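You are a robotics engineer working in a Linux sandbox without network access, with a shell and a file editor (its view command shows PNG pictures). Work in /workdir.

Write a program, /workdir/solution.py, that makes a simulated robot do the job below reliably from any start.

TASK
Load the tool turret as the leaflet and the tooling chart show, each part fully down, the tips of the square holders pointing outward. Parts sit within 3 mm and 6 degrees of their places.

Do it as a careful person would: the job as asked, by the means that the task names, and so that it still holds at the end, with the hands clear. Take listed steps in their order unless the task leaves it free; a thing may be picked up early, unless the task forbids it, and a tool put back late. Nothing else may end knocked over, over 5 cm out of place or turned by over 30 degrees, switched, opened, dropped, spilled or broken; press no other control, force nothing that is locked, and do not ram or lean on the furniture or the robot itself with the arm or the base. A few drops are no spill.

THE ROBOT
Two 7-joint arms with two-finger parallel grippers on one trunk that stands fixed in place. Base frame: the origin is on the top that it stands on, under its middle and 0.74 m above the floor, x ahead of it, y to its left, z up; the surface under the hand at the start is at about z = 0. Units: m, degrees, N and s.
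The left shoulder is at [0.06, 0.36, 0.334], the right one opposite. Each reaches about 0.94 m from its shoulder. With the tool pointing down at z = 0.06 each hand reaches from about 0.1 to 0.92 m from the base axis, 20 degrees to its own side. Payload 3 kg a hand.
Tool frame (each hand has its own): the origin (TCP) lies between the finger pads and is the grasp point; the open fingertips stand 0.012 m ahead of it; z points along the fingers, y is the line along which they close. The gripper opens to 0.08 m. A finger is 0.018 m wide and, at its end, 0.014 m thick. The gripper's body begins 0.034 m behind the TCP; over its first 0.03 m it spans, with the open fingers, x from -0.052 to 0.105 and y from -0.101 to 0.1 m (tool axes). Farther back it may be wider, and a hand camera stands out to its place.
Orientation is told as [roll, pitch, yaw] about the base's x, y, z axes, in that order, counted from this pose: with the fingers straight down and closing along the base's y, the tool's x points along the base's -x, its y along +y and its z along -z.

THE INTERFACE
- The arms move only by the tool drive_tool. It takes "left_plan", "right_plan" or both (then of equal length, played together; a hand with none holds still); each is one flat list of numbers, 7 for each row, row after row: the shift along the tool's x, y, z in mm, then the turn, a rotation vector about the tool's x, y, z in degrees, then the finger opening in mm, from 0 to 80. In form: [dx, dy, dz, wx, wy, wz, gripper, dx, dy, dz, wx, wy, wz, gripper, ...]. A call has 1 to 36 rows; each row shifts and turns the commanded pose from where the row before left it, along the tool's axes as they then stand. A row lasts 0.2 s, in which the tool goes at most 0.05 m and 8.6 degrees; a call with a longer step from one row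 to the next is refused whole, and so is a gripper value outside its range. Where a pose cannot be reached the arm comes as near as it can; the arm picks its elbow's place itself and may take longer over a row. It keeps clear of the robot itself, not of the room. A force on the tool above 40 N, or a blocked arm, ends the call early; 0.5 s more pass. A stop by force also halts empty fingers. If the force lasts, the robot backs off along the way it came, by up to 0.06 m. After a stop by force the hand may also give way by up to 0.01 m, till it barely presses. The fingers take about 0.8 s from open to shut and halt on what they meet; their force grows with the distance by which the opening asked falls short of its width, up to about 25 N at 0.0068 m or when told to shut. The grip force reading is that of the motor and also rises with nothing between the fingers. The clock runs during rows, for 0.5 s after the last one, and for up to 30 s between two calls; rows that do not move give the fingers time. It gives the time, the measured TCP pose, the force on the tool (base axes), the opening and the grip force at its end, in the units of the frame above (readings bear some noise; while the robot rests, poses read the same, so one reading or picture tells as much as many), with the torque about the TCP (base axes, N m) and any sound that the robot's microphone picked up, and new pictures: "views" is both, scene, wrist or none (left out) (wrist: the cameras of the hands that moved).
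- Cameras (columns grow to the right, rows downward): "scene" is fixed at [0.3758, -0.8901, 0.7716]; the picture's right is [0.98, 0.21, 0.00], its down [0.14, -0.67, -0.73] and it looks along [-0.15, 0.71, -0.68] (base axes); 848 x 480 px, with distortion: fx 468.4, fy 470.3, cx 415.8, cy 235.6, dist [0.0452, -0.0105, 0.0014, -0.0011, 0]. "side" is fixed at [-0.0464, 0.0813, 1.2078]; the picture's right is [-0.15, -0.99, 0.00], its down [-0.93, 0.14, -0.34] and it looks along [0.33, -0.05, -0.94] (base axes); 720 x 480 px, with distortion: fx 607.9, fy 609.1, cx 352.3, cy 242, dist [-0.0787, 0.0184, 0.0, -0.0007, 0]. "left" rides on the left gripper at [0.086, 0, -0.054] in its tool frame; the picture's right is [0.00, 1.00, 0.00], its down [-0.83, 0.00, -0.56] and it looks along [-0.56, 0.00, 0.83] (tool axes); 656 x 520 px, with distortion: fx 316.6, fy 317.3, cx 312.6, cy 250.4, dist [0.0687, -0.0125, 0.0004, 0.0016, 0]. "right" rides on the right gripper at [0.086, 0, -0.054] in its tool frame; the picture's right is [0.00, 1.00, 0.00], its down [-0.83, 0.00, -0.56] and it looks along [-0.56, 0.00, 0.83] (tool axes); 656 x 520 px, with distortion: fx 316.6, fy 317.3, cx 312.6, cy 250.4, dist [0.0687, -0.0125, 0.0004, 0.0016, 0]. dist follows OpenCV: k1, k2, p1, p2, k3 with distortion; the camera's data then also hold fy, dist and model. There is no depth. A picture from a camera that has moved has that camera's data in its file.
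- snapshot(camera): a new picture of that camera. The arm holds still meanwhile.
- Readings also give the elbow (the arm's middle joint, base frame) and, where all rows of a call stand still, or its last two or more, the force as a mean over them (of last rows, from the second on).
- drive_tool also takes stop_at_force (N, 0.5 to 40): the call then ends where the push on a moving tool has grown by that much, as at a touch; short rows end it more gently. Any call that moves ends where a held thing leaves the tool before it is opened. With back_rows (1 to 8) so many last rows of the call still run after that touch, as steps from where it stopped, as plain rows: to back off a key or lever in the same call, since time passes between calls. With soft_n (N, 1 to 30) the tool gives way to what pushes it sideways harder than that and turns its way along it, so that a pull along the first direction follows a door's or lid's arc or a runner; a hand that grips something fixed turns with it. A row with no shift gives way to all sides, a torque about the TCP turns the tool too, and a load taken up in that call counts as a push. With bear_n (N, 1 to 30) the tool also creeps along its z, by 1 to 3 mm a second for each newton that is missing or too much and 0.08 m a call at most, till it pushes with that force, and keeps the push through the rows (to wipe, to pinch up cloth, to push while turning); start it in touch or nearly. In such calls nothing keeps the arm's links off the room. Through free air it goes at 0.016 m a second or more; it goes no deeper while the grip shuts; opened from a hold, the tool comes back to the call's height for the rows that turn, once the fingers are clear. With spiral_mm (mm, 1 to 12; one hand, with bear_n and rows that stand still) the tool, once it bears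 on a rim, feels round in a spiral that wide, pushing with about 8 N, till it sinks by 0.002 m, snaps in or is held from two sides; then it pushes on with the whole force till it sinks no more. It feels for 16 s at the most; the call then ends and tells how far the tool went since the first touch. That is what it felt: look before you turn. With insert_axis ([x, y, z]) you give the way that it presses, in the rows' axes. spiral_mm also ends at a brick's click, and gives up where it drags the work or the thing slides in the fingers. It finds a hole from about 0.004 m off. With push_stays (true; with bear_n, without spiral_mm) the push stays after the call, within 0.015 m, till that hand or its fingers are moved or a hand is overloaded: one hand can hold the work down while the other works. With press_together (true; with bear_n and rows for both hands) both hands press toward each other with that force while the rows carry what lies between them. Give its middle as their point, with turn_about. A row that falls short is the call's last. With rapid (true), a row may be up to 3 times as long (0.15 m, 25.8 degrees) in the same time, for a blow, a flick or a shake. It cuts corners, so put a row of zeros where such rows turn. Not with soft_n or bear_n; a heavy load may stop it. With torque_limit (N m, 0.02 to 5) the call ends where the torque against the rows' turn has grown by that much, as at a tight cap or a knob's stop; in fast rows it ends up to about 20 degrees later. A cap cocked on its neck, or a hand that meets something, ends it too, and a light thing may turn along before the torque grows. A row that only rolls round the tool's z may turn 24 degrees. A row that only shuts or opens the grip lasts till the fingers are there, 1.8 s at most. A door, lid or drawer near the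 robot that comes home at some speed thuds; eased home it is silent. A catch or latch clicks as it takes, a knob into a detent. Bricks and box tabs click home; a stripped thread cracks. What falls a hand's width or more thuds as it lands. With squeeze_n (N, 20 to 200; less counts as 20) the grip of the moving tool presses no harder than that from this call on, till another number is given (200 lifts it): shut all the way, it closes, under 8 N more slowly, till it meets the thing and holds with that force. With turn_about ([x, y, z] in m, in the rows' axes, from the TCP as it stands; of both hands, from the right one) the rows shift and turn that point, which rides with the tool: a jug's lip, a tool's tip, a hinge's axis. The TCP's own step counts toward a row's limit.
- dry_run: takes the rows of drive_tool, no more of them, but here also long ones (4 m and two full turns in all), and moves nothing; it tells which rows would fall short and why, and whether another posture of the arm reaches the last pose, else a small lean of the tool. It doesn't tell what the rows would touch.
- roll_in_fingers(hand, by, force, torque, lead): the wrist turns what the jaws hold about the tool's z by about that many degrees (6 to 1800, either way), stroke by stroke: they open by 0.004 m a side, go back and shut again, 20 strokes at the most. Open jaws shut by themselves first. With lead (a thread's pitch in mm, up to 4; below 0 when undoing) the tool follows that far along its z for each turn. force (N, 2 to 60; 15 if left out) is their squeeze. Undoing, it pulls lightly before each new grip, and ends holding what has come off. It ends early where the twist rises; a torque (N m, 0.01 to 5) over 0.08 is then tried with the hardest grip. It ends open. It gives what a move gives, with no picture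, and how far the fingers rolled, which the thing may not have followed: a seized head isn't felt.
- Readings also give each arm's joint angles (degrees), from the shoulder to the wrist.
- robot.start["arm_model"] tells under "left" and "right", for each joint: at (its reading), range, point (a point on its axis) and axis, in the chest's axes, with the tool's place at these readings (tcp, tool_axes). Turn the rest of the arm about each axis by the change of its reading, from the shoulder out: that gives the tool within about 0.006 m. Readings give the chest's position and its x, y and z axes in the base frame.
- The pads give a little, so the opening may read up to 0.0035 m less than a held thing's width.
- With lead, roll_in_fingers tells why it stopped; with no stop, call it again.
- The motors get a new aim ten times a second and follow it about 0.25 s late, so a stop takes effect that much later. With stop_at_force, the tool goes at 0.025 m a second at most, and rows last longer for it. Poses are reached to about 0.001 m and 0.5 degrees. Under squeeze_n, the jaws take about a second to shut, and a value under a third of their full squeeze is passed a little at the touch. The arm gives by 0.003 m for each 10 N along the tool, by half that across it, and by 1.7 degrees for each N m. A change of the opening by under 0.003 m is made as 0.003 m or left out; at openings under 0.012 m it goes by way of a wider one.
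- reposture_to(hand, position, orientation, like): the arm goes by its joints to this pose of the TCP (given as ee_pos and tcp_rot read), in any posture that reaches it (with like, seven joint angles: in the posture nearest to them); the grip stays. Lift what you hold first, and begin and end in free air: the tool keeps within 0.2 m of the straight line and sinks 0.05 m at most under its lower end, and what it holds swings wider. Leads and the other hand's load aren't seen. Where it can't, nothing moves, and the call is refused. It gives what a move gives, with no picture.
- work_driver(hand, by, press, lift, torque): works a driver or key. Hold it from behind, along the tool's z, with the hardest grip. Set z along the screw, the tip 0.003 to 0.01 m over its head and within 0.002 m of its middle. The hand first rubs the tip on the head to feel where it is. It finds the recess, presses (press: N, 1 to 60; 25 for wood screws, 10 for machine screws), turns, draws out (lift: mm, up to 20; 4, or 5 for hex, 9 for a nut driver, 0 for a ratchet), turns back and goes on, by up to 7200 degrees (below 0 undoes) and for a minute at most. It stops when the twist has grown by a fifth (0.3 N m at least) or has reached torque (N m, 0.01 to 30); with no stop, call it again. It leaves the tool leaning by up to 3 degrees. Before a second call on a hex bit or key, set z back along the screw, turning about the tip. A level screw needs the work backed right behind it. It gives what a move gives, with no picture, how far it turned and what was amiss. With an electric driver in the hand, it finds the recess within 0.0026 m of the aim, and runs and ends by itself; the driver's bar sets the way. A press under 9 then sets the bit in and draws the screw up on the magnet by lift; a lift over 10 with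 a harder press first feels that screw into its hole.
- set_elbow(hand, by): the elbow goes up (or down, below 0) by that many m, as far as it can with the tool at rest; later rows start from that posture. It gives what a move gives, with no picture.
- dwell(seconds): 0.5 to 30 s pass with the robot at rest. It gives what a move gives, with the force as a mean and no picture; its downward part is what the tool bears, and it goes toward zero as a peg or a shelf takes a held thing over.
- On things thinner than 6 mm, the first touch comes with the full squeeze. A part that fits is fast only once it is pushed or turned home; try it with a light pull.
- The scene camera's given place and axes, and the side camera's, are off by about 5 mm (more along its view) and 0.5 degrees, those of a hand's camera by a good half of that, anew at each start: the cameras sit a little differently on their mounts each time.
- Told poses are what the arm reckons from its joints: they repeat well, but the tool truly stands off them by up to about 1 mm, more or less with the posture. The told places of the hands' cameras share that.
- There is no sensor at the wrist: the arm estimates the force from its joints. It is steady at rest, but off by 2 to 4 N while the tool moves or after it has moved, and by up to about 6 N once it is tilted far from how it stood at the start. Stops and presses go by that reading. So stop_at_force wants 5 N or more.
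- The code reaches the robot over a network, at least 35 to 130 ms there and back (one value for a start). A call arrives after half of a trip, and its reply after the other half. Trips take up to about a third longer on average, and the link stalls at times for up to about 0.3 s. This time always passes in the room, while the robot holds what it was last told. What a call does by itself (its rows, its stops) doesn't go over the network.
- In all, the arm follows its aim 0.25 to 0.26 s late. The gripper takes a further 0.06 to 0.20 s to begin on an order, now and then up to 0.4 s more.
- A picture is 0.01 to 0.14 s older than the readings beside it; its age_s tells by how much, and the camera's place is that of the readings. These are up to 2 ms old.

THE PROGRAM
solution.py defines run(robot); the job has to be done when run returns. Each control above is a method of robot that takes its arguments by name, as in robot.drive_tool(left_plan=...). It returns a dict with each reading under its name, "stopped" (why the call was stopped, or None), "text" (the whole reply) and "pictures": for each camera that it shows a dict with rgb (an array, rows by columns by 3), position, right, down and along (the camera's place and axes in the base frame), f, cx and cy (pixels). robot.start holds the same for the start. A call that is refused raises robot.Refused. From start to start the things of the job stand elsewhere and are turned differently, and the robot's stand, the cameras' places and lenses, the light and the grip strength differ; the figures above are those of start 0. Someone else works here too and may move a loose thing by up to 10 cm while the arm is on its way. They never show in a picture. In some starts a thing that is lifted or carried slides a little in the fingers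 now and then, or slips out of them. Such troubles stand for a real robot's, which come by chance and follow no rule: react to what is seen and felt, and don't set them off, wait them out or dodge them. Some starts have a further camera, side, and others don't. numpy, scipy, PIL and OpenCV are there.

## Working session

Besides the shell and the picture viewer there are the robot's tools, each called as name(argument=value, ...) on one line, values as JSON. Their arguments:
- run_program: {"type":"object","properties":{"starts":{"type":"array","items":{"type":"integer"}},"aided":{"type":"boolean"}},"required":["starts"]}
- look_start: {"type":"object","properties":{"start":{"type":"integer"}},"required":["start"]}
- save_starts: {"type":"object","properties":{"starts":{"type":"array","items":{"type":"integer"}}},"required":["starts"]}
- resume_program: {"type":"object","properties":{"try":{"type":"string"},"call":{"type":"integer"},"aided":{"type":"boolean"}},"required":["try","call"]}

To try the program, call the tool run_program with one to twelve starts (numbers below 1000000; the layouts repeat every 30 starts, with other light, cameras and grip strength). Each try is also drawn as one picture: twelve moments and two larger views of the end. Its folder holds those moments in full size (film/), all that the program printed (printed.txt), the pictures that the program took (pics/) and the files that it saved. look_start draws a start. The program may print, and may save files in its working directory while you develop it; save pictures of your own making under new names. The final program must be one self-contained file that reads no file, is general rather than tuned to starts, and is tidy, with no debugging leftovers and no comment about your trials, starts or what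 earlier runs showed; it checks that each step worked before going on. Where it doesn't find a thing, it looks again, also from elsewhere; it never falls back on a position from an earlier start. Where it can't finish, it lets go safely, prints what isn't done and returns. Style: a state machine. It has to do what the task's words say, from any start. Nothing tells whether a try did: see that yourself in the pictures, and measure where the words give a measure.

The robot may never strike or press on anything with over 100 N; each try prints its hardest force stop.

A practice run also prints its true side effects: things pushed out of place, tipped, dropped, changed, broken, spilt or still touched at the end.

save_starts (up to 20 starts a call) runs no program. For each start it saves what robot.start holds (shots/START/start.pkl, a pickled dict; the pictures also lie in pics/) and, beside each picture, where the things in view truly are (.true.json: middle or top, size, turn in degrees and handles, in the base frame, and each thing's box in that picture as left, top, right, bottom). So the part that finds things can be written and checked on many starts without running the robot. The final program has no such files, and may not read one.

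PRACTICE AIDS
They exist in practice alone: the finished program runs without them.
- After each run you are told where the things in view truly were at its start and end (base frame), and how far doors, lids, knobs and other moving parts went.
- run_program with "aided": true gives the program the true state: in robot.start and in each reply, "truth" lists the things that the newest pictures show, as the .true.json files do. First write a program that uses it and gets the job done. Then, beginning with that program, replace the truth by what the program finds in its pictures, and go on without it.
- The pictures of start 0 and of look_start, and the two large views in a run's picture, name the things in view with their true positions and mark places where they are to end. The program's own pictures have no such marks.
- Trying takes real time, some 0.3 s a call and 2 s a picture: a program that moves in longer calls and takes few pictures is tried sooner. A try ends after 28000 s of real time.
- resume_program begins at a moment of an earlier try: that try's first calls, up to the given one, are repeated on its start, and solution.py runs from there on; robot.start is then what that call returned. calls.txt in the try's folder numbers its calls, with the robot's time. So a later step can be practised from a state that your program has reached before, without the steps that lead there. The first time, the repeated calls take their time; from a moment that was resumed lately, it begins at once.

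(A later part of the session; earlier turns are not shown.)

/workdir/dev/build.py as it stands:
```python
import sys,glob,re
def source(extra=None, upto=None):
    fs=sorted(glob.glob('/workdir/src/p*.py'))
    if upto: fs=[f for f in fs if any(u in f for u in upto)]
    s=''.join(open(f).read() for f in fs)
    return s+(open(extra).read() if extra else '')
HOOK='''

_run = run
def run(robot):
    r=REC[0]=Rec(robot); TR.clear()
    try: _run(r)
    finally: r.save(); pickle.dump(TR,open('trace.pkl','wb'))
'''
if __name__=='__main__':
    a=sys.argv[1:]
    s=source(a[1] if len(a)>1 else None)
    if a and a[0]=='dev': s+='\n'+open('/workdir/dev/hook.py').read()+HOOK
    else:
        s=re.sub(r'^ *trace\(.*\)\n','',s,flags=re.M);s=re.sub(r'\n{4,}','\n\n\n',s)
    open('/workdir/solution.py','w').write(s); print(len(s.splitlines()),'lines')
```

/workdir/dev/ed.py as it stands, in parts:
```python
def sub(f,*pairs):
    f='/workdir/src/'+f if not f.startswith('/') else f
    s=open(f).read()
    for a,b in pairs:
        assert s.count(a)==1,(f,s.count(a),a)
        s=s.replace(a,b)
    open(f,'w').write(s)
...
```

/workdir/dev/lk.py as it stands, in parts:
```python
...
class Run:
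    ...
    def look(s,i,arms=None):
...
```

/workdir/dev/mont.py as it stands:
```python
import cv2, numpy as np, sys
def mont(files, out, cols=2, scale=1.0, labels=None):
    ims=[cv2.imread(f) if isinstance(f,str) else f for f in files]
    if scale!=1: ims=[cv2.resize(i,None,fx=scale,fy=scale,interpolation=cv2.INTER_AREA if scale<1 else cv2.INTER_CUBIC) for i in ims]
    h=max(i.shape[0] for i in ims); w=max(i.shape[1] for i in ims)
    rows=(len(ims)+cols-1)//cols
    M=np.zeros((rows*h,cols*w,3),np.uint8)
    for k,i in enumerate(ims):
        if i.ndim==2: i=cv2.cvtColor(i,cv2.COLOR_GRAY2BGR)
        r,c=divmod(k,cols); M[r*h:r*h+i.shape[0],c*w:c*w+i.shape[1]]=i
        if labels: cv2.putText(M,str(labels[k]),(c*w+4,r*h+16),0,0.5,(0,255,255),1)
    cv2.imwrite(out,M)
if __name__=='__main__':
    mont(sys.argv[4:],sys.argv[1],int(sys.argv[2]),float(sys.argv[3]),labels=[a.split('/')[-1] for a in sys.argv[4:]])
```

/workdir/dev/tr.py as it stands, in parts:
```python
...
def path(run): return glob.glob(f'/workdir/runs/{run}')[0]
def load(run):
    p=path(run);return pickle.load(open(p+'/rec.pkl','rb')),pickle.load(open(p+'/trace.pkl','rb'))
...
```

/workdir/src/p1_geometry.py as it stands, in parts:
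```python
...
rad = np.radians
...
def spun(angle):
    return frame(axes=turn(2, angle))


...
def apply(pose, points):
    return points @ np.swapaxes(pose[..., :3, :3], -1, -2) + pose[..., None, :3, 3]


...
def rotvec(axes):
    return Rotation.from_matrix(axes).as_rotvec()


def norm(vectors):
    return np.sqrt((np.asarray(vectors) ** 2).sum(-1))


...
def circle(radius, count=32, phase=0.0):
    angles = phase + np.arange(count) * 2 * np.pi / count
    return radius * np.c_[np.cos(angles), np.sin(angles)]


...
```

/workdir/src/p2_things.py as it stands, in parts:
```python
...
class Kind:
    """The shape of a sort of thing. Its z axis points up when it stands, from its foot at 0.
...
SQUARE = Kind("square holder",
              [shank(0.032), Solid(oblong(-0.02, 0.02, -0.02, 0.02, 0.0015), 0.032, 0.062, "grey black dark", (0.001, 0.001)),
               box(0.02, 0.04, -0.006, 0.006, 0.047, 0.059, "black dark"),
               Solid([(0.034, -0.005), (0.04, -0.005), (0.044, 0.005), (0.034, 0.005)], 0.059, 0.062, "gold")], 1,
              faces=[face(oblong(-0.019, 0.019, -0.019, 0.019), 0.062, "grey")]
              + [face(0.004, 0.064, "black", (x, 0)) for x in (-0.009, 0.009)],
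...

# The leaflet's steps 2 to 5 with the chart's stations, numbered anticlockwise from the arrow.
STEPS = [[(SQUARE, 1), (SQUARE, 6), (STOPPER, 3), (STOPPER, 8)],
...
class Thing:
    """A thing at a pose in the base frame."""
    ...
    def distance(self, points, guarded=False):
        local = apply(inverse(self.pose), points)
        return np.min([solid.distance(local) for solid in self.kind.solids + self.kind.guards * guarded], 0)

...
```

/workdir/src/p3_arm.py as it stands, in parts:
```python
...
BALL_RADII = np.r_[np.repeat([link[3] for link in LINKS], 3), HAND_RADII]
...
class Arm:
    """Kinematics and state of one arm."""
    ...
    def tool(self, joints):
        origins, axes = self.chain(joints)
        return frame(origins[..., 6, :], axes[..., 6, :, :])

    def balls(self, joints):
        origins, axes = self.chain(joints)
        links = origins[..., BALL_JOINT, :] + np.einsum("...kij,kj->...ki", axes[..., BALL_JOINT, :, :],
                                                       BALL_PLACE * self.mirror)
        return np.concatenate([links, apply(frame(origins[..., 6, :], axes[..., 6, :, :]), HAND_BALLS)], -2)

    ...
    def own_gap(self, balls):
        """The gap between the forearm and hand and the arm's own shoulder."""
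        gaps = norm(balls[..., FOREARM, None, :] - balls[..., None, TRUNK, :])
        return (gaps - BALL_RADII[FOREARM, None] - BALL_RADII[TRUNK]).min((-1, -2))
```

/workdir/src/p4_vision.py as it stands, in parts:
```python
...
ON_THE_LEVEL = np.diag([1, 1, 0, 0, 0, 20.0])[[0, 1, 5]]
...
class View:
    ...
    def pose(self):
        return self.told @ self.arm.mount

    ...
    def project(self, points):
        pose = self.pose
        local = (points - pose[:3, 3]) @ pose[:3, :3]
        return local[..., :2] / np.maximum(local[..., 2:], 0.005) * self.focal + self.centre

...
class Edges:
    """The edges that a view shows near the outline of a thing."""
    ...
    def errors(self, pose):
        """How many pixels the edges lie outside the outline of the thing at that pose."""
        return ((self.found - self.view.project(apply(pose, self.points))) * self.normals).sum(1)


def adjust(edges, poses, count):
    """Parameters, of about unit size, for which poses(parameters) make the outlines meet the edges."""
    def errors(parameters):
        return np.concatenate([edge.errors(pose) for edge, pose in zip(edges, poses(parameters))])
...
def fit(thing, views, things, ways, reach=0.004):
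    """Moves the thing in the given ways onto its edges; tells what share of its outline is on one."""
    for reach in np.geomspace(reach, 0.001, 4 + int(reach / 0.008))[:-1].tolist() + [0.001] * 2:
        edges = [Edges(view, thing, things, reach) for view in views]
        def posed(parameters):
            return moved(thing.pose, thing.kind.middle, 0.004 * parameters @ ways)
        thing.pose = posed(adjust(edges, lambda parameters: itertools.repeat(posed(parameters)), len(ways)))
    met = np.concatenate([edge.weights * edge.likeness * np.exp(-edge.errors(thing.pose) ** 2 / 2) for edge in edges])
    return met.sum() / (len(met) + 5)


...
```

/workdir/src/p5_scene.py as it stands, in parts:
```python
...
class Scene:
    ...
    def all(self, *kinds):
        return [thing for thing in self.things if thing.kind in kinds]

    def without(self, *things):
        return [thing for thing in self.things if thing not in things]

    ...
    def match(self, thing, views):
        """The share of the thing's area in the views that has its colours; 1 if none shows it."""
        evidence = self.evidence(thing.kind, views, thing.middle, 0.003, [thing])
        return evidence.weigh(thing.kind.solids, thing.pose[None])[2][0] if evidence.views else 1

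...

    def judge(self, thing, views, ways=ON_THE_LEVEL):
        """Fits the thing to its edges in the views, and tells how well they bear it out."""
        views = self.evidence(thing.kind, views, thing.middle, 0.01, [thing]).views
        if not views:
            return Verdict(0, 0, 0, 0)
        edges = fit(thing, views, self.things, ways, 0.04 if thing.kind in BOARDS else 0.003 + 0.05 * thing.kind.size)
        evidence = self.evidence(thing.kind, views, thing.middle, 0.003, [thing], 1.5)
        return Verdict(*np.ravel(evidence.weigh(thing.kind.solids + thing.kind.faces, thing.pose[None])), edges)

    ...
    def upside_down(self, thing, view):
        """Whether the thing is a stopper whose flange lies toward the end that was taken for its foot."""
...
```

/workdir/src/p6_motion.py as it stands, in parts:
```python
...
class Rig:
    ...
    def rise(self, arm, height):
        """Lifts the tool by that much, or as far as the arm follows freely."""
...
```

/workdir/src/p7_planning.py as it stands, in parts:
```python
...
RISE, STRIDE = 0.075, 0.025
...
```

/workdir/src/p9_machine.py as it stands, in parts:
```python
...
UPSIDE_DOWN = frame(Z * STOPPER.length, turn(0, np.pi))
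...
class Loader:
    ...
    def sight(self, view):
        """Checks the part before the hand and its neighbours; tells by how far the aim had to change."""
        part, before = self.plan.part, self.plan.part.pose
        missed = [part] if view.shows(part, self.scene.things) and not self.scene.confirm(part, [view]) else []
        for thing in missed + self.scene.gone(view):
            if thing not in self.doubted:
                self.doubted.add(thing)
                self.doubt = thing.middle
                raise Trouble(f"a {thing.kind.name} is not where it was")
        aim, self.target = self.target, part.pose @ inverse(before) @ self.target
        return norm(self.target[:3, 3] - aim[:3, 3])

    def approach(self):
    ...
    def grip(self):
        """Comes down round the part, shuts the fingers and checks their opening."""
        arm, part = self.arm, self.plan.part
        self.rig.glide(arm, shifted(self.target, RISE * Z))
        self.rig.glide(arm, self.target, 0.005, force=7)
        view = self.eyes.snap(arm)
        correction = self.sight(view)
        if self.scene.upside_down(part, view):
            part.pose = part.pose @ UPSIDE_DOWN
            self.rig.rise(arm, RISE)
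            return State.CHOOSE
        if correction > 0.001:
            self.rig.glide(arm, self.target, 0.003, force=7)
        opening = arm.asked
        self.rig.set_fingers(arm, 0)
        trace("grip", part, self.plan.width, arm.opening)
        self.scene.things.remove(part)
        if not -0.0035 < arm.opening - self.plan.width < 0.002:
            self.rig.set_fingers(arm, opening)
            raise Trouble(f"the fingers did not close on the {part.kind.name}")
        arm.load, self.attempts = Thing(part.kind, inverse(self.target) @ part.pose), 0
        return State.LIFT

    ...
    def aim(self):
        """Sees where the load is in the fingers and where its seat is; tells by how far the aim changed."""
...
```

```bash
cd /workdir; export OMP_NUM_THREADS=1 OPENBLAS_NUM_THREADS=1; python - <<'EOF'
import sys;sys.path.insert(0,'dev')
from ed import *
sub('p2_things.py',('''# The leaflet's steps 2 to 5''','''# A square holder looks the same from four sides, but for its tip.
BLOCK, TIP = Kind("square holder's block", SQUARE.solids[:2]), Kind("square holder's tip", SQUARE.solids[2:])

# The leaflet's steps 2 to 5'''))
sub('p4_vision.py',('''        return ((self.found - self.view.project(apply(pose, self.points))) * self.normals).sum(1)
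''','''        return ((self.found - self.view.project(apply(pose, self.points))) * self.normals).sum(1)

    def met(self, pose):
        """How well, from 0 to 1, each point of that outline lies on an edge."""
        return self.weights * self.likeness * np.exp(-(self.errors(pose) / self.slack) ** 2 / 8)
'''),('''    met = np.concatenate([edge.weights * edge.likeness * np.exp(-edge.errors(thing.pose) ** 2 / 2) for edge in edges])
''','''    met = np.concatenate([edge.met(thing.pose) for edge in edges])
'''))
sub('p5_scene.py',('''    def judge(self, thing, views, ways=ON_THE_LEVEL):''','''    def find_tip(self, holder, views):
        """Turns a square holder by quarters if its tip plainly points another way; tells whether it did."""
        others = self.without(holder) + [Thing(BLOCK, holder.pose)]
        poses = holder.pose @ spun(np.arange(4) * np.pi / 2)
        scores = [sum((Edges(view, Thing(TIP, pose), others, 0.0015).met(pose) - 0.3).sum() for view in views) for pose in poses]
        best = np.argmax(np.add(scores, (5, 0, 0, 0)))
        holder.pose = poses[best]
        return best > 0

    def judge(self, thing, views, ways=ON_THE_LEVEL):'''),('''        evidence = self.evidence(thing.kind, views, thing.middle, 0.003, [thing], 1.5)
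        return Verdict''','''        if thing.kind is SQUARE and edges > 0.22 and self.find_tip(thing, views):
            edges = fit(thing, views, self.things, ways, 0.002)
        evidence = self.evidence(thing.kind, views, thing.middle, 0.003, [thing], 1.5)
        return Verdict'''))
sub('p9_machine.py',('''        return norm(self.target[:3, 3] - aim[:3, 3])
''','''        return norm(self.target[:3, 3] - aim[:3, 3]) + 0.01 * norm(rotvec(self.target[:3, :3] @ aim[:3, :3].T))
'''),('''        if self.scene.upside_down(part, view):
            part.pose = part.pose @ UPSIDE_DOWN
            self.rig.rise(arm, RISE)
''','''        inverted = self.scene.upside_down(part, view)
        if inverted:
            part.pose = part.pose @ UPSIDE_DOWN
        if inverted or correction > 0.012:
            self.rig.rise(arm, RISE)
'''))
EOF
python dev/tr.py 018_start101 290 299 -l | grep -v socket | cut -c1-170;python dev/tr.py 018_start101 331 420 -c | grep -v "confirm [^r]"| grep -v "confirm r[oe][ua]" | cut -c1-170; python dev/lk.py 018_start101 203 209 214 217 220 242 -f
```

```text
298 lead red stopper [ 336. -384.   22.] 0 [0.81 0.85 0.37]
298 settle red stopper [ 334. -382.   15.] 33 [0.82 0.86 0.37] [0.85 0.87 0.41]
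298 == PLAN round holder [ 372. -369.   34.] tilt 0 right lean 15 cost 2.0 job None q [ -12   -9    9  162   10   42 -169]
calls 890 cpu 307 real 1547
333 confirm red stopper [0.71 0.79 0.18] moved [2.3 2.8 0. ] err[ 0.4  0.2 -1.6] tilt 32.7/112
336 confirm red stopper [0.69 0.8  0.28] moved [ 0.  -1.8  0. ] err[-0.4 -0.4 -1.6] tilt 32.7/112
336 flange 0.78 err[-0.4 -0.4 -1.6] tilt 32.7/112
337 grip 0.02 0.004
339 --REVIEW cpu 168 real 684
346 confirm red stopper [0.94 0.94 0.8 ] moved [-0.3  0.5 -0. ] err[-0.4  0.8 -0. ] tilt 0.0/0
346 == PLAN red stopper [ 328. -385.   22.] tilt 0 left lean 15 cost 3.2 job 8 q [  39   64   45   73  -45   47 -182]
352 confirm red stopper [0.71 0.81 0.46] moved [ 0.8 -2.   0. ] err[-3.9 -5.9  6. ] tilt 0.0/111
355 confirm red stopper [0.69 0.82 0.37] moved [ 0.3 -1.   0. ] err[-3.6 -6.9  6. ] tilt 0.0/111
355 flange 0.62 err[-3.6 -6.9  6. ] tilt 0.0/111
357 grip 0.02 0.0
359 --REVIEW cpu 176 real 712
368 confirm red stopper [0.94 0.94 0.8 ] moved [-0.6  0.2  0. ] err[-0.6  0.6 -0. ] tilt 0.0/0
368 == PLAN red stopper [ 311. -372.   16.] tilt 70 right lean 17 cost 6.7 job 8 q [ -2 -10   1 169   2  38 -55]
371 confirm red stopper [0.94 0.94 0.86] moved [0.4 0.1 0. ] err[-0.4  0.4  0.5] tilt 70.0/70
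374 confirm red stopper [0.9  0.91 0.86] moved [-0.3  0.4  0. ] err[-0.7  0.8  0.5] tilt 70.0/70
374 flange 0.63 err[-0.7  0.8  0.5] tilt 70.0/70
375 grip 0.02 0.0186
377 measure [0.91 0.92 0.82] d [-0.2  0.1 -0. ] rot 0.0 err[-0.7  0.5  0.4] tilt 69.9/70
377 flange 0.50 err[-0.7  0.5  0.4] tilt 69.9/70
380 --DROPPED cpu 184 real 745
382 --REVIEW cpu 184 real 746
389 confirm red stopper [0.94 0.94 0.83] moved [-0.2  0.3 -0. ] err[-0.2  0.7 -0. ] tilt 0.0/0
389 == PLAN red stopper [ 353. -350.   16.] tilt 70 right lean 28 cost 4.1 job 8 q [  -6    2    2  154    9   51 -141]
392 confirm red stopper [0.94 0.94 0.88] moved [0.7 0.1 0. ] err[-0.2  1.1  0.5] tilt 70.0/111
395 confirm red stopper [0.94 0.94 0.71] moved [-0.5 -0.3  0. ] err[-0.7  1.   0.5] tilt 70.0/111
395 flange -0.95 err[-0.7  1.   0.5] tilt 70.0/111
396 == PLAN red stopper [ 353. -350.   16.] tilt 110 left lean 5 cost 7.4 job None q [ 49  62  30  63 -34  58  41]
405 confirm red stopper [0.94 0.95 0.8 ] moved [ 0.2 -0.5  0. ] err[-0.4  0.6  0.5] tilt 110.0/111
408 confirm red stopper [0.91 0.92 0.79] moved [0.1 0.4 0. ] err[-0.4  0.9  0.5] tilt 110.0/111
408 flange 0.46 err[-0.4  0.9  0.5] tilt 110.0/111
409 grip 0.02 0.0189
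411 measure [0.9  0.94 0.79] d [-0.   0.2 -0.2] rot 0.0 err[-0.1  0.2 -0.2] tilt 110.4/111
411 flange 0.46 err[-0.1  0.2 -0.2] tilt 110.4/111
416 measure [0.88 0.93 0.53] d [-0.2 -1.  -0.2] rot 0.0 err[-0.4 -0.8 -0. ] tilt 69.9/74
419 measure [0.91 0.95 0.48] d [-0.  0. -0.] rot 0.0 err[-0.1 -0.7 -0. ] tilt 70.4/74
calls 890 cpu 307 real 1547Traceback (most recent call last):
  File "/workdir/dev/lk.py", line 44, in <module>
    v,sc,arm=r.look(i);th=sc.things+([Thing(arm.load.kind,v.tool@arm.load.pose)] if arm.load else [])
             ~~~~~~^^^
  File "/workdir/dev/lk.py", line 17, in look
    _,_,_,v,scn=s.snaps[i];j=i
                ~~~~~~~^^^
KeyError: 214
```

View /workdir/view/a.png

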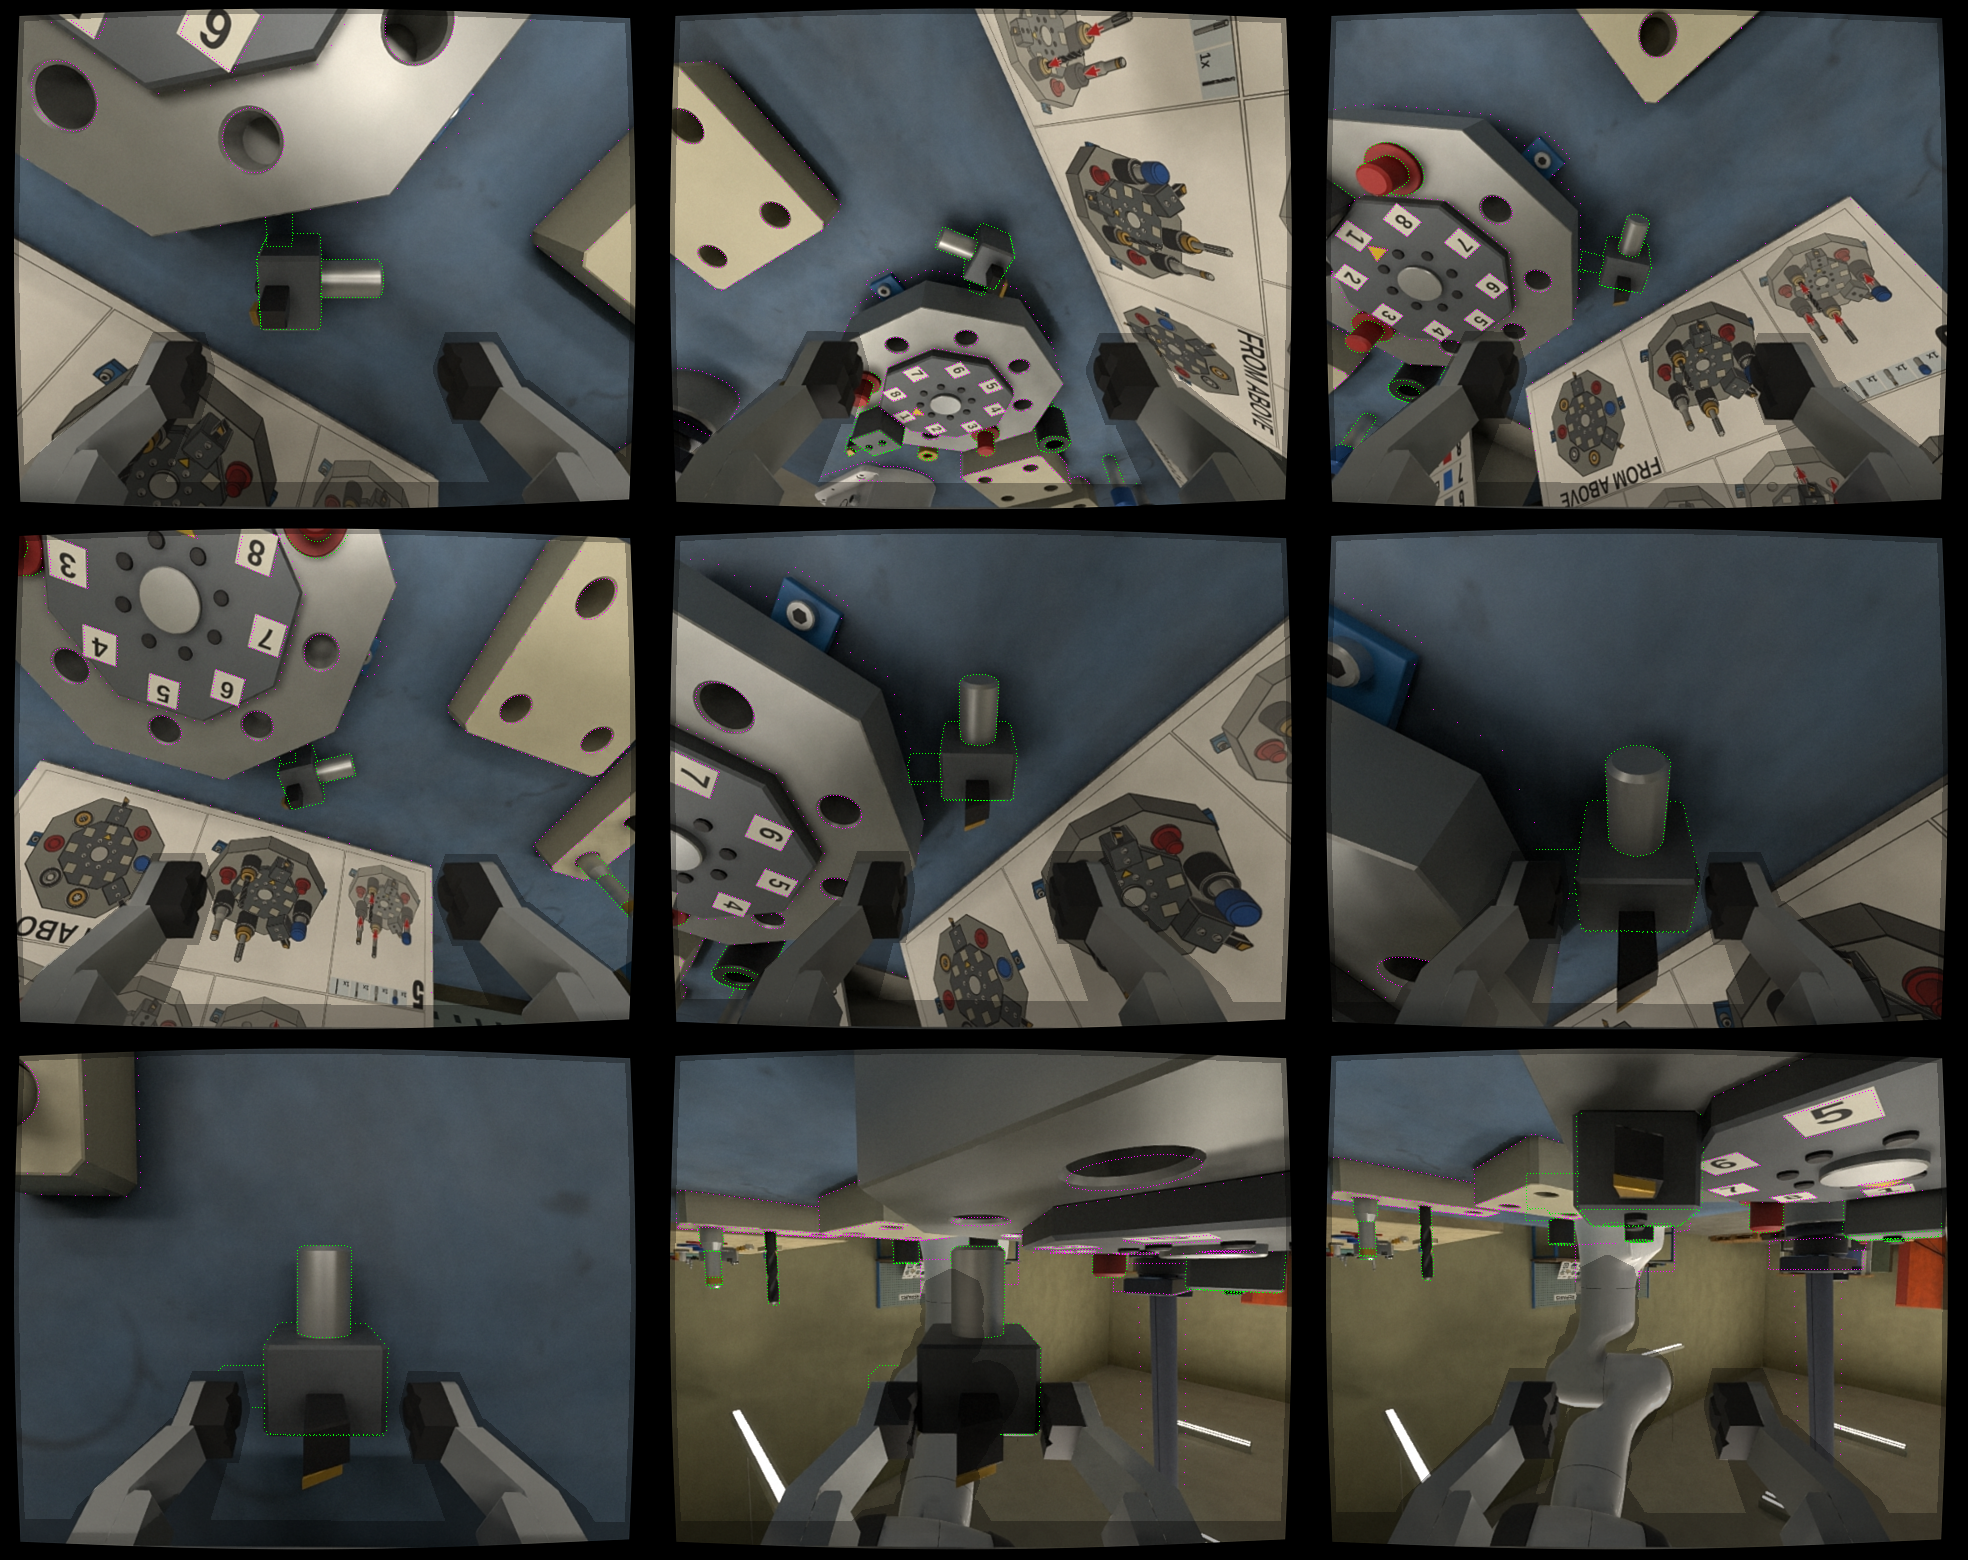

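```bash
cd /workdir; export OMP_NUM_THREADS=1 OPENBLAS_NUM_THREADS=1; python dev/tr.py 018_start102 0 2000 -q | grep -n "STOP\|REFUSED" | head; python - <<'EOF'
import sys;sys.path.insert(0,'/workdir/dev')
import tr,numpy as np
L,T=tr.load('018_start102')
for i,l in enumerate(L):
    r=l[2]
    if not isinstance(r,str) and r.get('stopped') and 'blocked' in r['stopped']:
        for k in range(i-3,i+3):
            n,kw,r=L[k][:3]
            print(k,n,{a:(np.round(b,3) if not isinstance(b,str) else b) for a,b in kw.items() if 'plan' not in a}, r if isinstance(r,str) else (r.get('left_ee_pos'),r.get('left_tcp_rot'),r.get('left_joint angles'),r.get('left_force'),r.get('stopped')))
        print(L[i][2]['text'][:1500])
EOF
```

```text
23:275 STOP stopped (left hand): the arm was blocked; the commanded pose is now the measured one
272 reposture_to {'hand': 'left', 'position': array([ 0.12, -0.13,  0.14]), 'orientation': array([-12.87, -13.26, 177.11]), 'like': array([  9.35,  50.06,  74.25, 123.4 , -41.21,  65.73, -75.08])} ([0.1244, -0.1331, 0.1419], [-12.9, -13.5, 177.1], [9.6, 49.4, 73.8, 123.4, -40.4, 65.3, -75.8], [1.4, -1.0, -5.2], None)
273 reposture_to {'hand': 'left', 'position': array([ 0.3 , -0.13,  0.17]), 'orientation': array([ -11.24,   -4.64, -139.66]), 'like': array([  5.56,  33.54,  60.09, 117.75, -25.71,  57.6 , -60.07])} ([0.3021, -0.1344, 0.1682], [-11.4, -4.7, -139.7], [5.6, 34.0, 60.3, 117.4, -26.0, 58.0, -59.8], [1.9, 0.1, -5.8], None)
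274 reposture_to {'hand': 'left', 'position': array([0.63, 0.03, 0.49]), 'orientation': array([ 12.13, -29.97, -60.01]), 'like': array([ -2.02,   0.49,  31.78, 106.44,   5.28,  41.35, -30.04])} ([0.6309, 0.0272, 0.4871], [11.9, -29.9, -59.7], [-5.2, 0.7, 35.0, 106.2, 5.1, 41.5, -29.7], [0.9, -1.2, -5.6], None)
275 reposture_to {'hand': 'left', 'position': array([0.54, 0.34, 0.13]), 'orientation': array([ 0., 75., 90.]), 'like': array([-22.16,  29.19,   2.22, 124.49,  64.93,  84.31,  25.1 ])} ([0.6026, 0.234, 0.2282], [8.1, 30.8, 33.7], [-4.0, 25.6, 14.3, 98.0, 8.4, 85.5, 39.1], [2.4, -0.8, -5.7], 'stopped (left hand): the arm was blocked; the commanded pose is now the measured one')
276 snapshot {'camera': 'left'} (None, None, None, None, None)
277 reposture_to {'hand': 'left', 'position': array([0.54, 0.34, 0.13]), 'orientation': array([ 0., 75., 90.]), 'like': array([-22.21,  29.11,   2.33, 124.6 ,  64.95,  84.24,  25.11])} ([0.539, 0.3416, 0.1315], [0.9, 74.9, 91.1], [-22.6, 29.0, 2.8, 124.7, 64.9, 83.9, 25.4], [1.1, -4.5, -4.7], None)
clock: 481.3
left_ee_pos: [0.6026, 0.234, 0.2282]
left_tcp_rot: [8.1, 30.8, 33.7]
left_force: [2.4, -0.8, -5.7]
left_wrist_torque: [0.11, 0.31, 0.11]
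left_width: 0.0398
left_finger_force: 42.9
left_joint angles: [-4.0, 25.6, 14.3, 98.0, 8.4, 85.5, 39.1]
left_elbow: [0.27, 0.355, 0.5841]
right_ee_pos: [0.2275, -0.7165, 0.4225]
right_tcp_rot: [-0.1, 0.0, -52.0]
right_force: [-2.1, -0.9, -0.2]
right_wrist_torque: [-0.09, -0.13, 0.1]
right_width: 0.0536
right_finger_force: 0.1
right_joint angles: [-64.9, -29.9, 0.1, 134.9, -0.1, 75.0, -12.8]
right_elbow: [0.024, -0.2821, 0.649]
the left wrist leant on something, up to 61 N
chest position: [0.0, 0.0, 0.3342]
chest axes: [[1.0, 0.0002, 0.0002], [-0.0002, 1.0, 0.0001], [-0.0002, -0.0001, 1.0]]
hardest press of base, trunk or arm so far: 42 N
stops so far: 1
stopped (left hand): the arm was blocked; the commanded pose is now the measured one
```

```bash
cd /workdir; export OMP_NUM_THREADS=1 OPENBLAS_NUM_THREADS=1; cat dev/why3.py | head -40; python - <<'EOF'
import sys;sys.path.insert(0,'/workdir/dev')
from lk import *
r=Run('018_start102');v,sc,arm=r.look(276)
q=arm.joints;print(np.degrees(q))
q0=rad(r.L[274][2]['left_joint angles']);q1=rad(r.L[275][1]['like'])
def worst(q):
    b=arm.balls(q);out=[]
    for t in sc.things:
        d=t.distance(b)-BALL_RADII;d[:6]=1;out.append((round(d.min()*1000),t.kind.name,int(d.argmin())))
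    return sorted(out)[:2]
print(worst(q))
for s in np.linspace(0,1,11):
    qq=q0+s*(q1-q0);print(round(s,1),arm.tool(qq)[:3,3],worst(qq))
print([(t.kind.name,t.pose[:3,3]) for t in sc.all(*BOARDS)])
print(r.L[274][2]['clock'],r.L[275][2]['clock'])
print(r.L[274][2]['text'][-400:]);print(r.L[277][2]['text'][-500:])
EOF
```

```text
"""why no grip, in the scene of a run at a snapshot: why3.py RUN call kind x y"""
from lk import *
def deg(t): return round(np.degrees(np.arccos(-t[2,2])))
def rig_at(run,i):
    r=Run(run);i=max(k for k in r.snaps if k<=i);v,sc,arm=r.look(i)
    class Rb: start=r.L[0][2];Refused=KeyError
    rig=Rig(Rb);rig.arms=sc.arms;rig.scene=sc
    for a in rig.arms: a.joints=PARK.copy();a.pose=a.tool(PARK);a.load=None
    return rig,Planner(rig)
def why(rig,pl,part):
    sc=rig.scene;things=sc.without(part);kind=part.kind
    print(part.kind.name,part.middle*1000,part.axis,[(t.kind.name,np.round(t.middle*1000)) for t in things if norm(t.middle-part.middle)<0.2],'effort',pl.effort(part,things))
    rows=[]
    for b,g in ranked(kind,part.pose):
        tools=holding(kind,part.pose,g.pose);tools=tools[tools[:,2,2]<0.05]
        fg=np.min([clearance(things,apply(shifted(tools,h*Z),finger_points(g.width+2*PLAY))) for h in(0,0.02)],0)-0.0012
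        for t,f in zip(tools[fg>-0.004],fg[fg>-0.004]):
            P=np.vstack([apply(shifted(t,h*Z),BODY_POINTS) for h in(0,0.02,RISE)]);bg=min([(o.distance(P,True).min()-0.006,o.kind.name) for o in things if norm(o.middle-part.middle)<0.35]+[(P[:,2].min()-0.006,'bench')])
            for a in rig.arms:
                q=a.postures(t,60)
                if len(q):
                    rm=rig.link_room(a,q,things,PARK);way=a.follow(q,[shifted(t,z*Z) for z in np.linspace(0,RISE,4)]);sl=np.degrees(a.slack(way).min((1,2)));sw=norm(np.diff(way,axis=1)).max(1)
                    k=np.minimum(rm*1000,np.minimum(sl-3,(0.22-sw)*30)).argmax()
                    rows.append((a.name,deg(t),round(f*1000,1),round(bg[0]*1000,1),bg[1],round(rm[k]*1000,1),round(sl[k]),round(sw[k],2),g.width,np.round(np.degrees(q[k]))))
    for name in('left','right'):
      for lo,hi in((0,12),(12,25),(25,40),(40,55),(55,90)):
        R=sorted([r for r in rows if r[0]==name and lo<=r[1]<hi],key=lambda r:-min(r[2],r[3],r[5],r[6]-3,(0.22-r[7])*30))
        for r in R[:1]: print('  ',*r)
if __name__=='__main__':
    rig,pl=rig_at(sys.argv[1],int(sys.argv[2]));xy=np.array(sys.argv[3:5],float)
    why(rig,pl,min(rig.scene.all(*PARTS),key=lambda p:norm(p.middle[:2]-xy)))
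[-4.  25.6 14.3 98.   8.4 85.5 39.1]
[(5, 'wall', 30), (114, 'leaflet', 33)]
0.0 [0.63 0.03 0.49] [(55, 'prop', 45), (77, 'wall', 39)]
0.1 [0.64 0.08 0.43] [(62, 'prop', 44), (64, 'wall', 39)]
0.2 [0.65 0.12 0.38] [(49, 'prop', 44), (66, 'wall', 39)]
0.3 [0.64 0.16 0.33] [(69, 'prop', 33), (79, 'wall', 43)]
0.4 [0.63 0.2  0.28] [(83, 'wall', 43), (98, 'prop', 33)]
0.5 [0.62 0.23 0.25] [(78, 'wall', 30), (124, "arm's foot", 6)]
0.6 [0.6  0.25 0.21] [(82, 'wall', 34), (124, "arm's foot", 6)]
0.7 [0.58 0.28 0.19] [(83, 'wall', 34), (124, "arm's foot", 6)]
0.8 [0.57 0.3  0.16] [(91, 'wall', 34), (113, 'boring bar', 45)]
0.9 [0.55 0.32 0.15] [(106, 'wall', 34), (107, 'boring bar', 45)]
1.0 [0.54 0.34 0.13] [(108, 'boring bar', 45), (114, 'tool stand', 45)]
[('leaflet', array([ 0.58, -0.18,  0.  ])), ('tooling chart', array([ 0.67, -0.61,  0.  ]))]
478.6 481.3
ght_ee_pos: [0.227, -0.7169, 0.4225]
right_tcp_rot: [-0.1, 0.0, -52.0]
right_force: [-1.5, -1.9, -0.3]
right_wrist_torque: [0.08, -0.18, -0.04]
right_width: 0.0536
right_finger_force: 0.1
right_joint angles: [-64.9, -29.9, 0.1, 134.9, -0.1, 75.0, -12.9]
right_elbow: [0.024, -0.2821, 0.649]
chest position: [0.0, -0.0001, 0.3342]
chest axes: [[1.0, 0.0, -0.0001], [0.0, 1.0, 0.0], [0.0001, 0.0, 1.0]]
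165, 0.4226]
right_tcp_rot: [-0.1, 0.0, -52.0]
right_force: [-2.0, -0.7, -0.4]
right_wrist_torque: [-0.1, -0.13, 0.19]
right_width: 0.0536
right_finger_force: 0.0
right_joint angles: [-64.9, -29.9, 0.1, 134.9, -0.1, 75.0, -12.8]
right_elbow: [0.024, -0.2821, 0.649]
the left wrist leant on something, up to 15 N
chest position: [0.0, -0.0001, 0.3342]
chest axes: [[1.0, 0.0002, -0.0001], [-0.0002, 1.0, -0.0001], [0.0001, 0.0001, 1.0]]
hardest press of base, trunk or arm so far: 42 N
stops so far: 1
```

```bash
cd /workdir; export OMP_NUM_THREADS=1 OPENBLAS_NUM_THREADS=1; cat > dev/rp.py <<'EOF'
import sys;sys.path.insert(0,'/workdir/dev')
from lk import *
out=[]
for p in sorted(glob.glob('/workdir/runs/01[3-9]*/rec.pkl')):
    run=p.split('/')[-2];L,T=TRM.load(run);arms={h:Arm(h,L[0][2]) for h in('left','right')}
    last=L[0][2];cpu={}
    for i in range(1,len(L)):
        n,kw,r=L[i][:3]
        if isinstance(r,str):
            if n=='reposture_to': out.append((run,i,kw['hand'],rad(last[kw['hand']+'_joint angles']),rad(kw['like']),None,None,r,None))
            continue
        if n=='reposture_to':
            h=kw['hand'];out.append((run,i,h,rad(last[h+'_joint angles']),rad(kw['like']),rad(r[h+'_joint angles']),r['clock']-last['clock'],r['text'],L[i-1][0]=='reposture_to' and not isinstance(L[i-1][2],str),L[i][4]))
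        if n!='snapshot': last=r
pickle.dump(out,open('/tmp/rp.pkl','wb'))
print(len(out),sum(o[5] is None for o in out))
lines=Counter()
import re
for o in out:
    for l in o[7].split('\n'):
        if not re.match(r'(left_|right_|clock|chest)',l): lines[re.sub(r'-?[\d.]+','#',l)]+=1
for l,n in lines.most_common(20): print(n,l[:400])
EOF
python dev/rp.py; python - <<'EOF'
import pickle,numpy as np
import matplotlib
EOF
```

```text
3694 76
609 head pan, tilt: [#, #]
239 hardest press of base, trunk or arm so far: # N
239 stops so far: #
76 it found no way there; nothing moved
2 stopped (left hand): the held thing left the tool; the commanded pose is now the measured one
2 the left wrist leant on something, up to # N
1 heard: thud
1 stopped (left hand): the arm was blocked; the commanded pose is now the measured oneTraceback (most recent call last):
  File "<stdin>", line 2, in <module>
ModuleNotFoundError: No module named 'matplotlib'
```

```bash
cd /workdir; export OMP_NUM_THREADS=1 OPENBLAS_NUM_THREADS=1; cat > /tmp/a.py <<'EOF'
import sys;sys.path.insert(0,'/workdir/dev')
from lk import *
O=pickle.load(open('/tmp/rp.pkl','rb'))
L,T=TRM.load('018_start102');arms={h:Arm(h,L[0][2]) for h in('left','right')}
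G=[o for o in O if o[5] is not None and o[8]]
print(len(G))
D=np.array([np.degrees(abs(o[5]-o[3])) for o in G]);t=np.array([o[6] for o in G])
dist=np.array([norm(np.diff(arms[o[2]].tool(np.linspace(o[3],o[5],9))[:,:3,3],axis=0)).sum() for o in G])
im=np.full((600,1200,3),255,np.uint8)
for d,x,tt in zip(D.max(1),dist,t):
    cv2.circle(im,(int(d*5),int(590-tt*70)),1,(0,0,0),-1);cv2.circle(im,(600+int(x*600),int(590-tt*70)),1,(0,0,0),-1)
cv2.imwrite('/workdir/view/a.png',im)
print(np.percentile(t,[0,10,50,90,99,100]))
EOF
python /tmp/a.py
```

```text
1668
[0.9 1.5 2.2 2.8 3.2 3.6]
```

View /workdir/view/a.png

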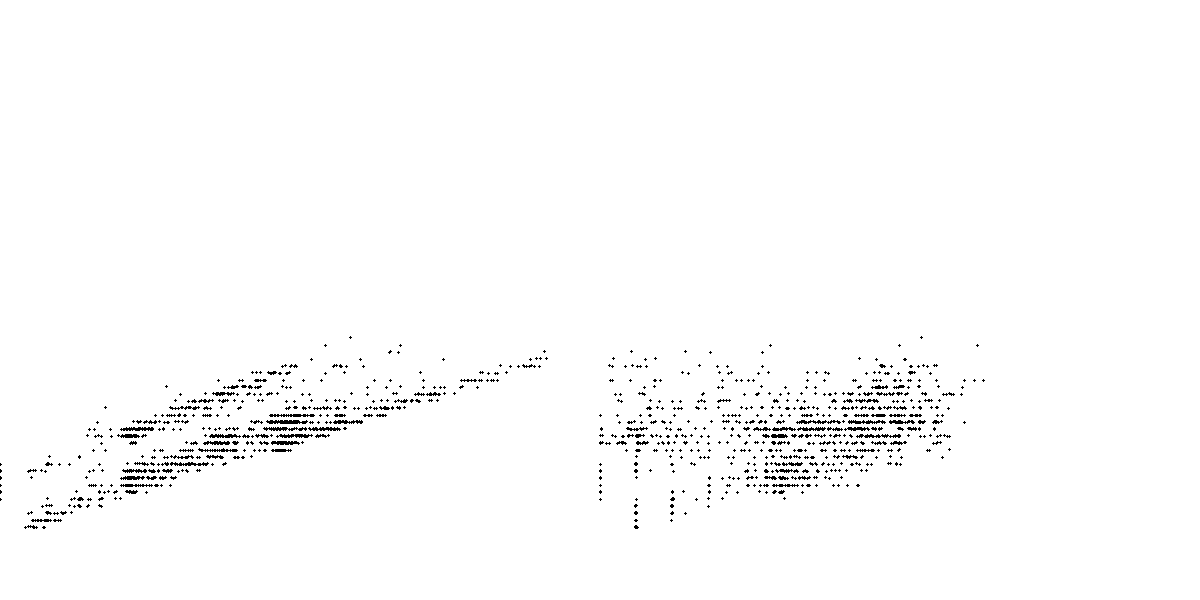

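```bash
cd /workdir; export OMP_NUM_THREADS=1 OPENBLAS_NUM_THREADS=1; cat > /tmp/a.py <<'EOF'
import sys,re;sys.path.insert(0,'/workdir/dev')
from lk import *
O=pickle.load(open('/tmp/rp.pkl','rb'))
L,T=TRM.load('018_start102');arms={h:Arm(h,L[0][2]) for h in('left','right')}
G=[o for o in O if o[5] is not None and o[8]]
D=np.array([np.degrees(abs(o[5]-o[3])) for o in G]);t=np.array([o[6] for o in G])
held=np.array([float(re.search(o[2]+r'_finger_force: ([-\d.]+)',o[7]).group(1))>5 for o in G])
for h in(0,1):
    m=(held==h)&(D.max(1)>3);A=np.c_[np.ones(m.sum()),D.max(1)[m]];c=np.linalg.lstsq(A,t[m],rcond=None)[0];res=t[m]-A@c
    print(h,m.sum(),c,np.percentile(res,[0,1,10,50,90,99,100]))
    for k in np.flatnonzero(m)[np.argsort(-res)[:14]]:
        o=G[k];a=arms[o[2]];P=a.tool(np.linspace(o[3],o[5],9))[:,:3,3]
        print('  ',o[0],o[1],o[2],'res %.1f'%(t[k]-c[0]-c[1]*D[k].max()),np.round(np.degrees(o[3])),np.round(np.degrees(o[5]-o[3])),'len %.2f'%norm(np.diff(P,axis=0)).sum(),'gap %.3f'%a.own_gap(a.balls(np.linspace(o[3],o[5],9))).min(), 'real %.1f'%o[9])
EOF
python /tmp/a.py
```

```text
0 1338 [1.34 0.02] [-0.56 -0.51 -0.34 -0.08  0.54  0.77  0.96]
   018_start100 145 left res 1.0 [  5.   1.  -4. 118.  -7.  69. -15.] [-70. -31.   4.  17.   7.   6.   2.] len 0.54 gap 0.188 real 3.1
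   018_start101 668 left res 1.0 [-64. -30.  -0. 135.   0.  75. -13.] [ 65.  17.   4.  20. -16. -26. -29.] len 0.50 gap 0.137 real 2.1
   018_start102 257 right res 0.9 [ 35.  28.  14.  84.  -7.  69. -10.] [-44. -29. -13.  25.   3.   3.  -1.] len 0.62 gap 0.218 real 1.2
   013_start6 399 right res 0.8 [-65. -30.   0. 135.   0.  75. -13.] [ 50.  22.  18. -18.  -1.   7.  16.] len 0.52 gap 0.188 real 1.7
   018_start102 46 left res 0.8 [-65. -30.  -0. 135.  -0.  75. -13.] [ 51.  23.  13. -15.  -5.  -8. -37.] len 0.52 gap 0.188 real 1.9
   016_start4 230 left res 0.8 [-65. -30.   0. 135.   0.  75. -13.] [ 56.  14.   6. -12.   3.   4.  18.] len 0.47 gap 0.188 real 1.8
   013_start6 156 left res 0.8 [-64. -30.  -0. 135.  -0.  75. -12.] [ 56. -16.  19.  14.  10.   3. -28.] len 0.49 gap 0.166 real 1.3
   016_start13 47 left res 0.8 [-65. -30.  -0. 135.  -0.  75. -13.] [ 51.  25.  12. -13.  -6. -11. -29.] len 0.52 gap 0.188 real 2.0
   018_start100 919 left res 0.8 [ -2.  -4.  -1. 122.  -5.  63. -14.] [-62. -26.   0.  13.   5.  12.   1.] len 0.51 gap 0.188 real 1.4
   013_start1 272 left res 0.8 [ -6. -13.  12. 142.   8.  56.  13.] [ 57.  18.  14.   6.   8. -18.  27.] len 0.56 gap 0.174 real 1.4
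   018_start101 46 left res 0.8 [-64. -30.  -0. 135.  -0.  75. -12.] [ 52.  25.  12. -12.  -6. -11. -26.] len 0.52 gap 0.188 real 1.7
   016_start22 189 left res 0.8 [ -6.  -4.   2. 128.  -7.  48.   5.] [-58. -26.  -3.   6.   7.  27. -18.] len 0.52 gap 0.188 real 2.2
   013_start1 255 left res 0.8 [ -5. -13.  12. 142.   9.  56.  13.] [ 58.  17.  13.   6.   8. -18.  27.] len 0.56 gap 0.173 real 1.4
   013_start1 191 left res 0.8 [ -6. -20.  12. 140.   9.  65.  13.] [-59. -10. -12.  -5. -10.  10. -26.] len 0.53 gap 0.185 real 1.0
1 307 [1.2  0.02] [-0.48 -0.44 -0.35 -0.13  0.6   0.81  1.03]
   018_start102 274 left res 1.0 [  6.  34.  60. 117. -26.  58. -60.] [-11. -33. -25. -11.  31. -17.  30.] len 0.50 gap 0.200 real 1.7
   013_start7 330 left res 1.0 [ 12.   1.   8. 143.  -0.  36.   8.] [21.  0. 21. -1. -0.  1.  8.] len 0.35 gap 0.176 real 3.4
   018_start102 448 left res 0.9 [-32. -12.  26. 124.   2.  81.   3.] [ 36.  18.  23. -11.   2.   5.  16.] len 0.49 gap 0.204 real 1.0
   018_start102 74 left res 0.8 [ -6.  -7.  11. 127. -15.  60. -49.] [-59. -23. -11.   8.  15.  14.  36.] len 0.54 gap 0.188 real 2.1
   016_start23 124 right res 0.8 [ 12.   4.   6. 148. -22.  69. -14.] [ 54.  14.  11. -22. -19.   5. -14.] len 0.44 gap 0.150 real 3.2
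   018_start102 619 right res 0.8 [ 121.  -41.  -29.   87.   88.  -13. -186.] [-55.  16.  11.  11. -28.  26.  52.] len 0.14 gap 0.248 real 2.4
   016_start8 202 left res 0.8 [ -9. -10.  15. 130.  -5.  61. -36.] [-56. -20. -15.   5.   5.  14.  23.] len 0.55 gap 0.188 real 1.6
   018_start101 468 left res 0.7 [ -7.  -5.   0. 122.  -5.  63.  25.] [-57. -25.  -0.  13.   5.  12. -37.] len 0.48 gap 0.188 real 1.3
   018_start102 465 right res 0.7 [-65. -30.   0. 135.  -0.  75. -13.] [38. 16. 21. -8.  6. 10. 16.] len 0.44 gap 0.188 real 1.1
   018_start101 90 left res 0.7 [-12. -33.  -2. 146.  -1.  67. -13.] [-53.   3.   2. -11.   1.   8.  -0.] len 0.35 gap 0.168 real 1.6
   018_start102 841 left res 0.7 [  2.  -6.   2. 138.   0.  48.  18.] [ 38.  28.  17. -49.  -8.  22.  43.] len 0.56 gap 0.184 real 2.6
   018_start102 541 right res 0.7 [-65. -30.  -0. 135.   0.  75. -13.] [39.  9. 18. -5. 15.  3. 30.] len 0.45 gap 0.188 real 1.0
   018_start100 133 left res 0.7 [ 19.   4.  13. 134. -12.  57. -15.] [ 34.  28.   0. -34.  -2.   7.  -2.] len 0.36 gap 0.183 real 3.1
   018_start102 85 left res 0.7 [-65. -30.   0. 135.  -0.  75. -13.] [45. -2. 19.  5. 20. -2. 39.] len 0.48 gap 0.188 real 2.0
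```

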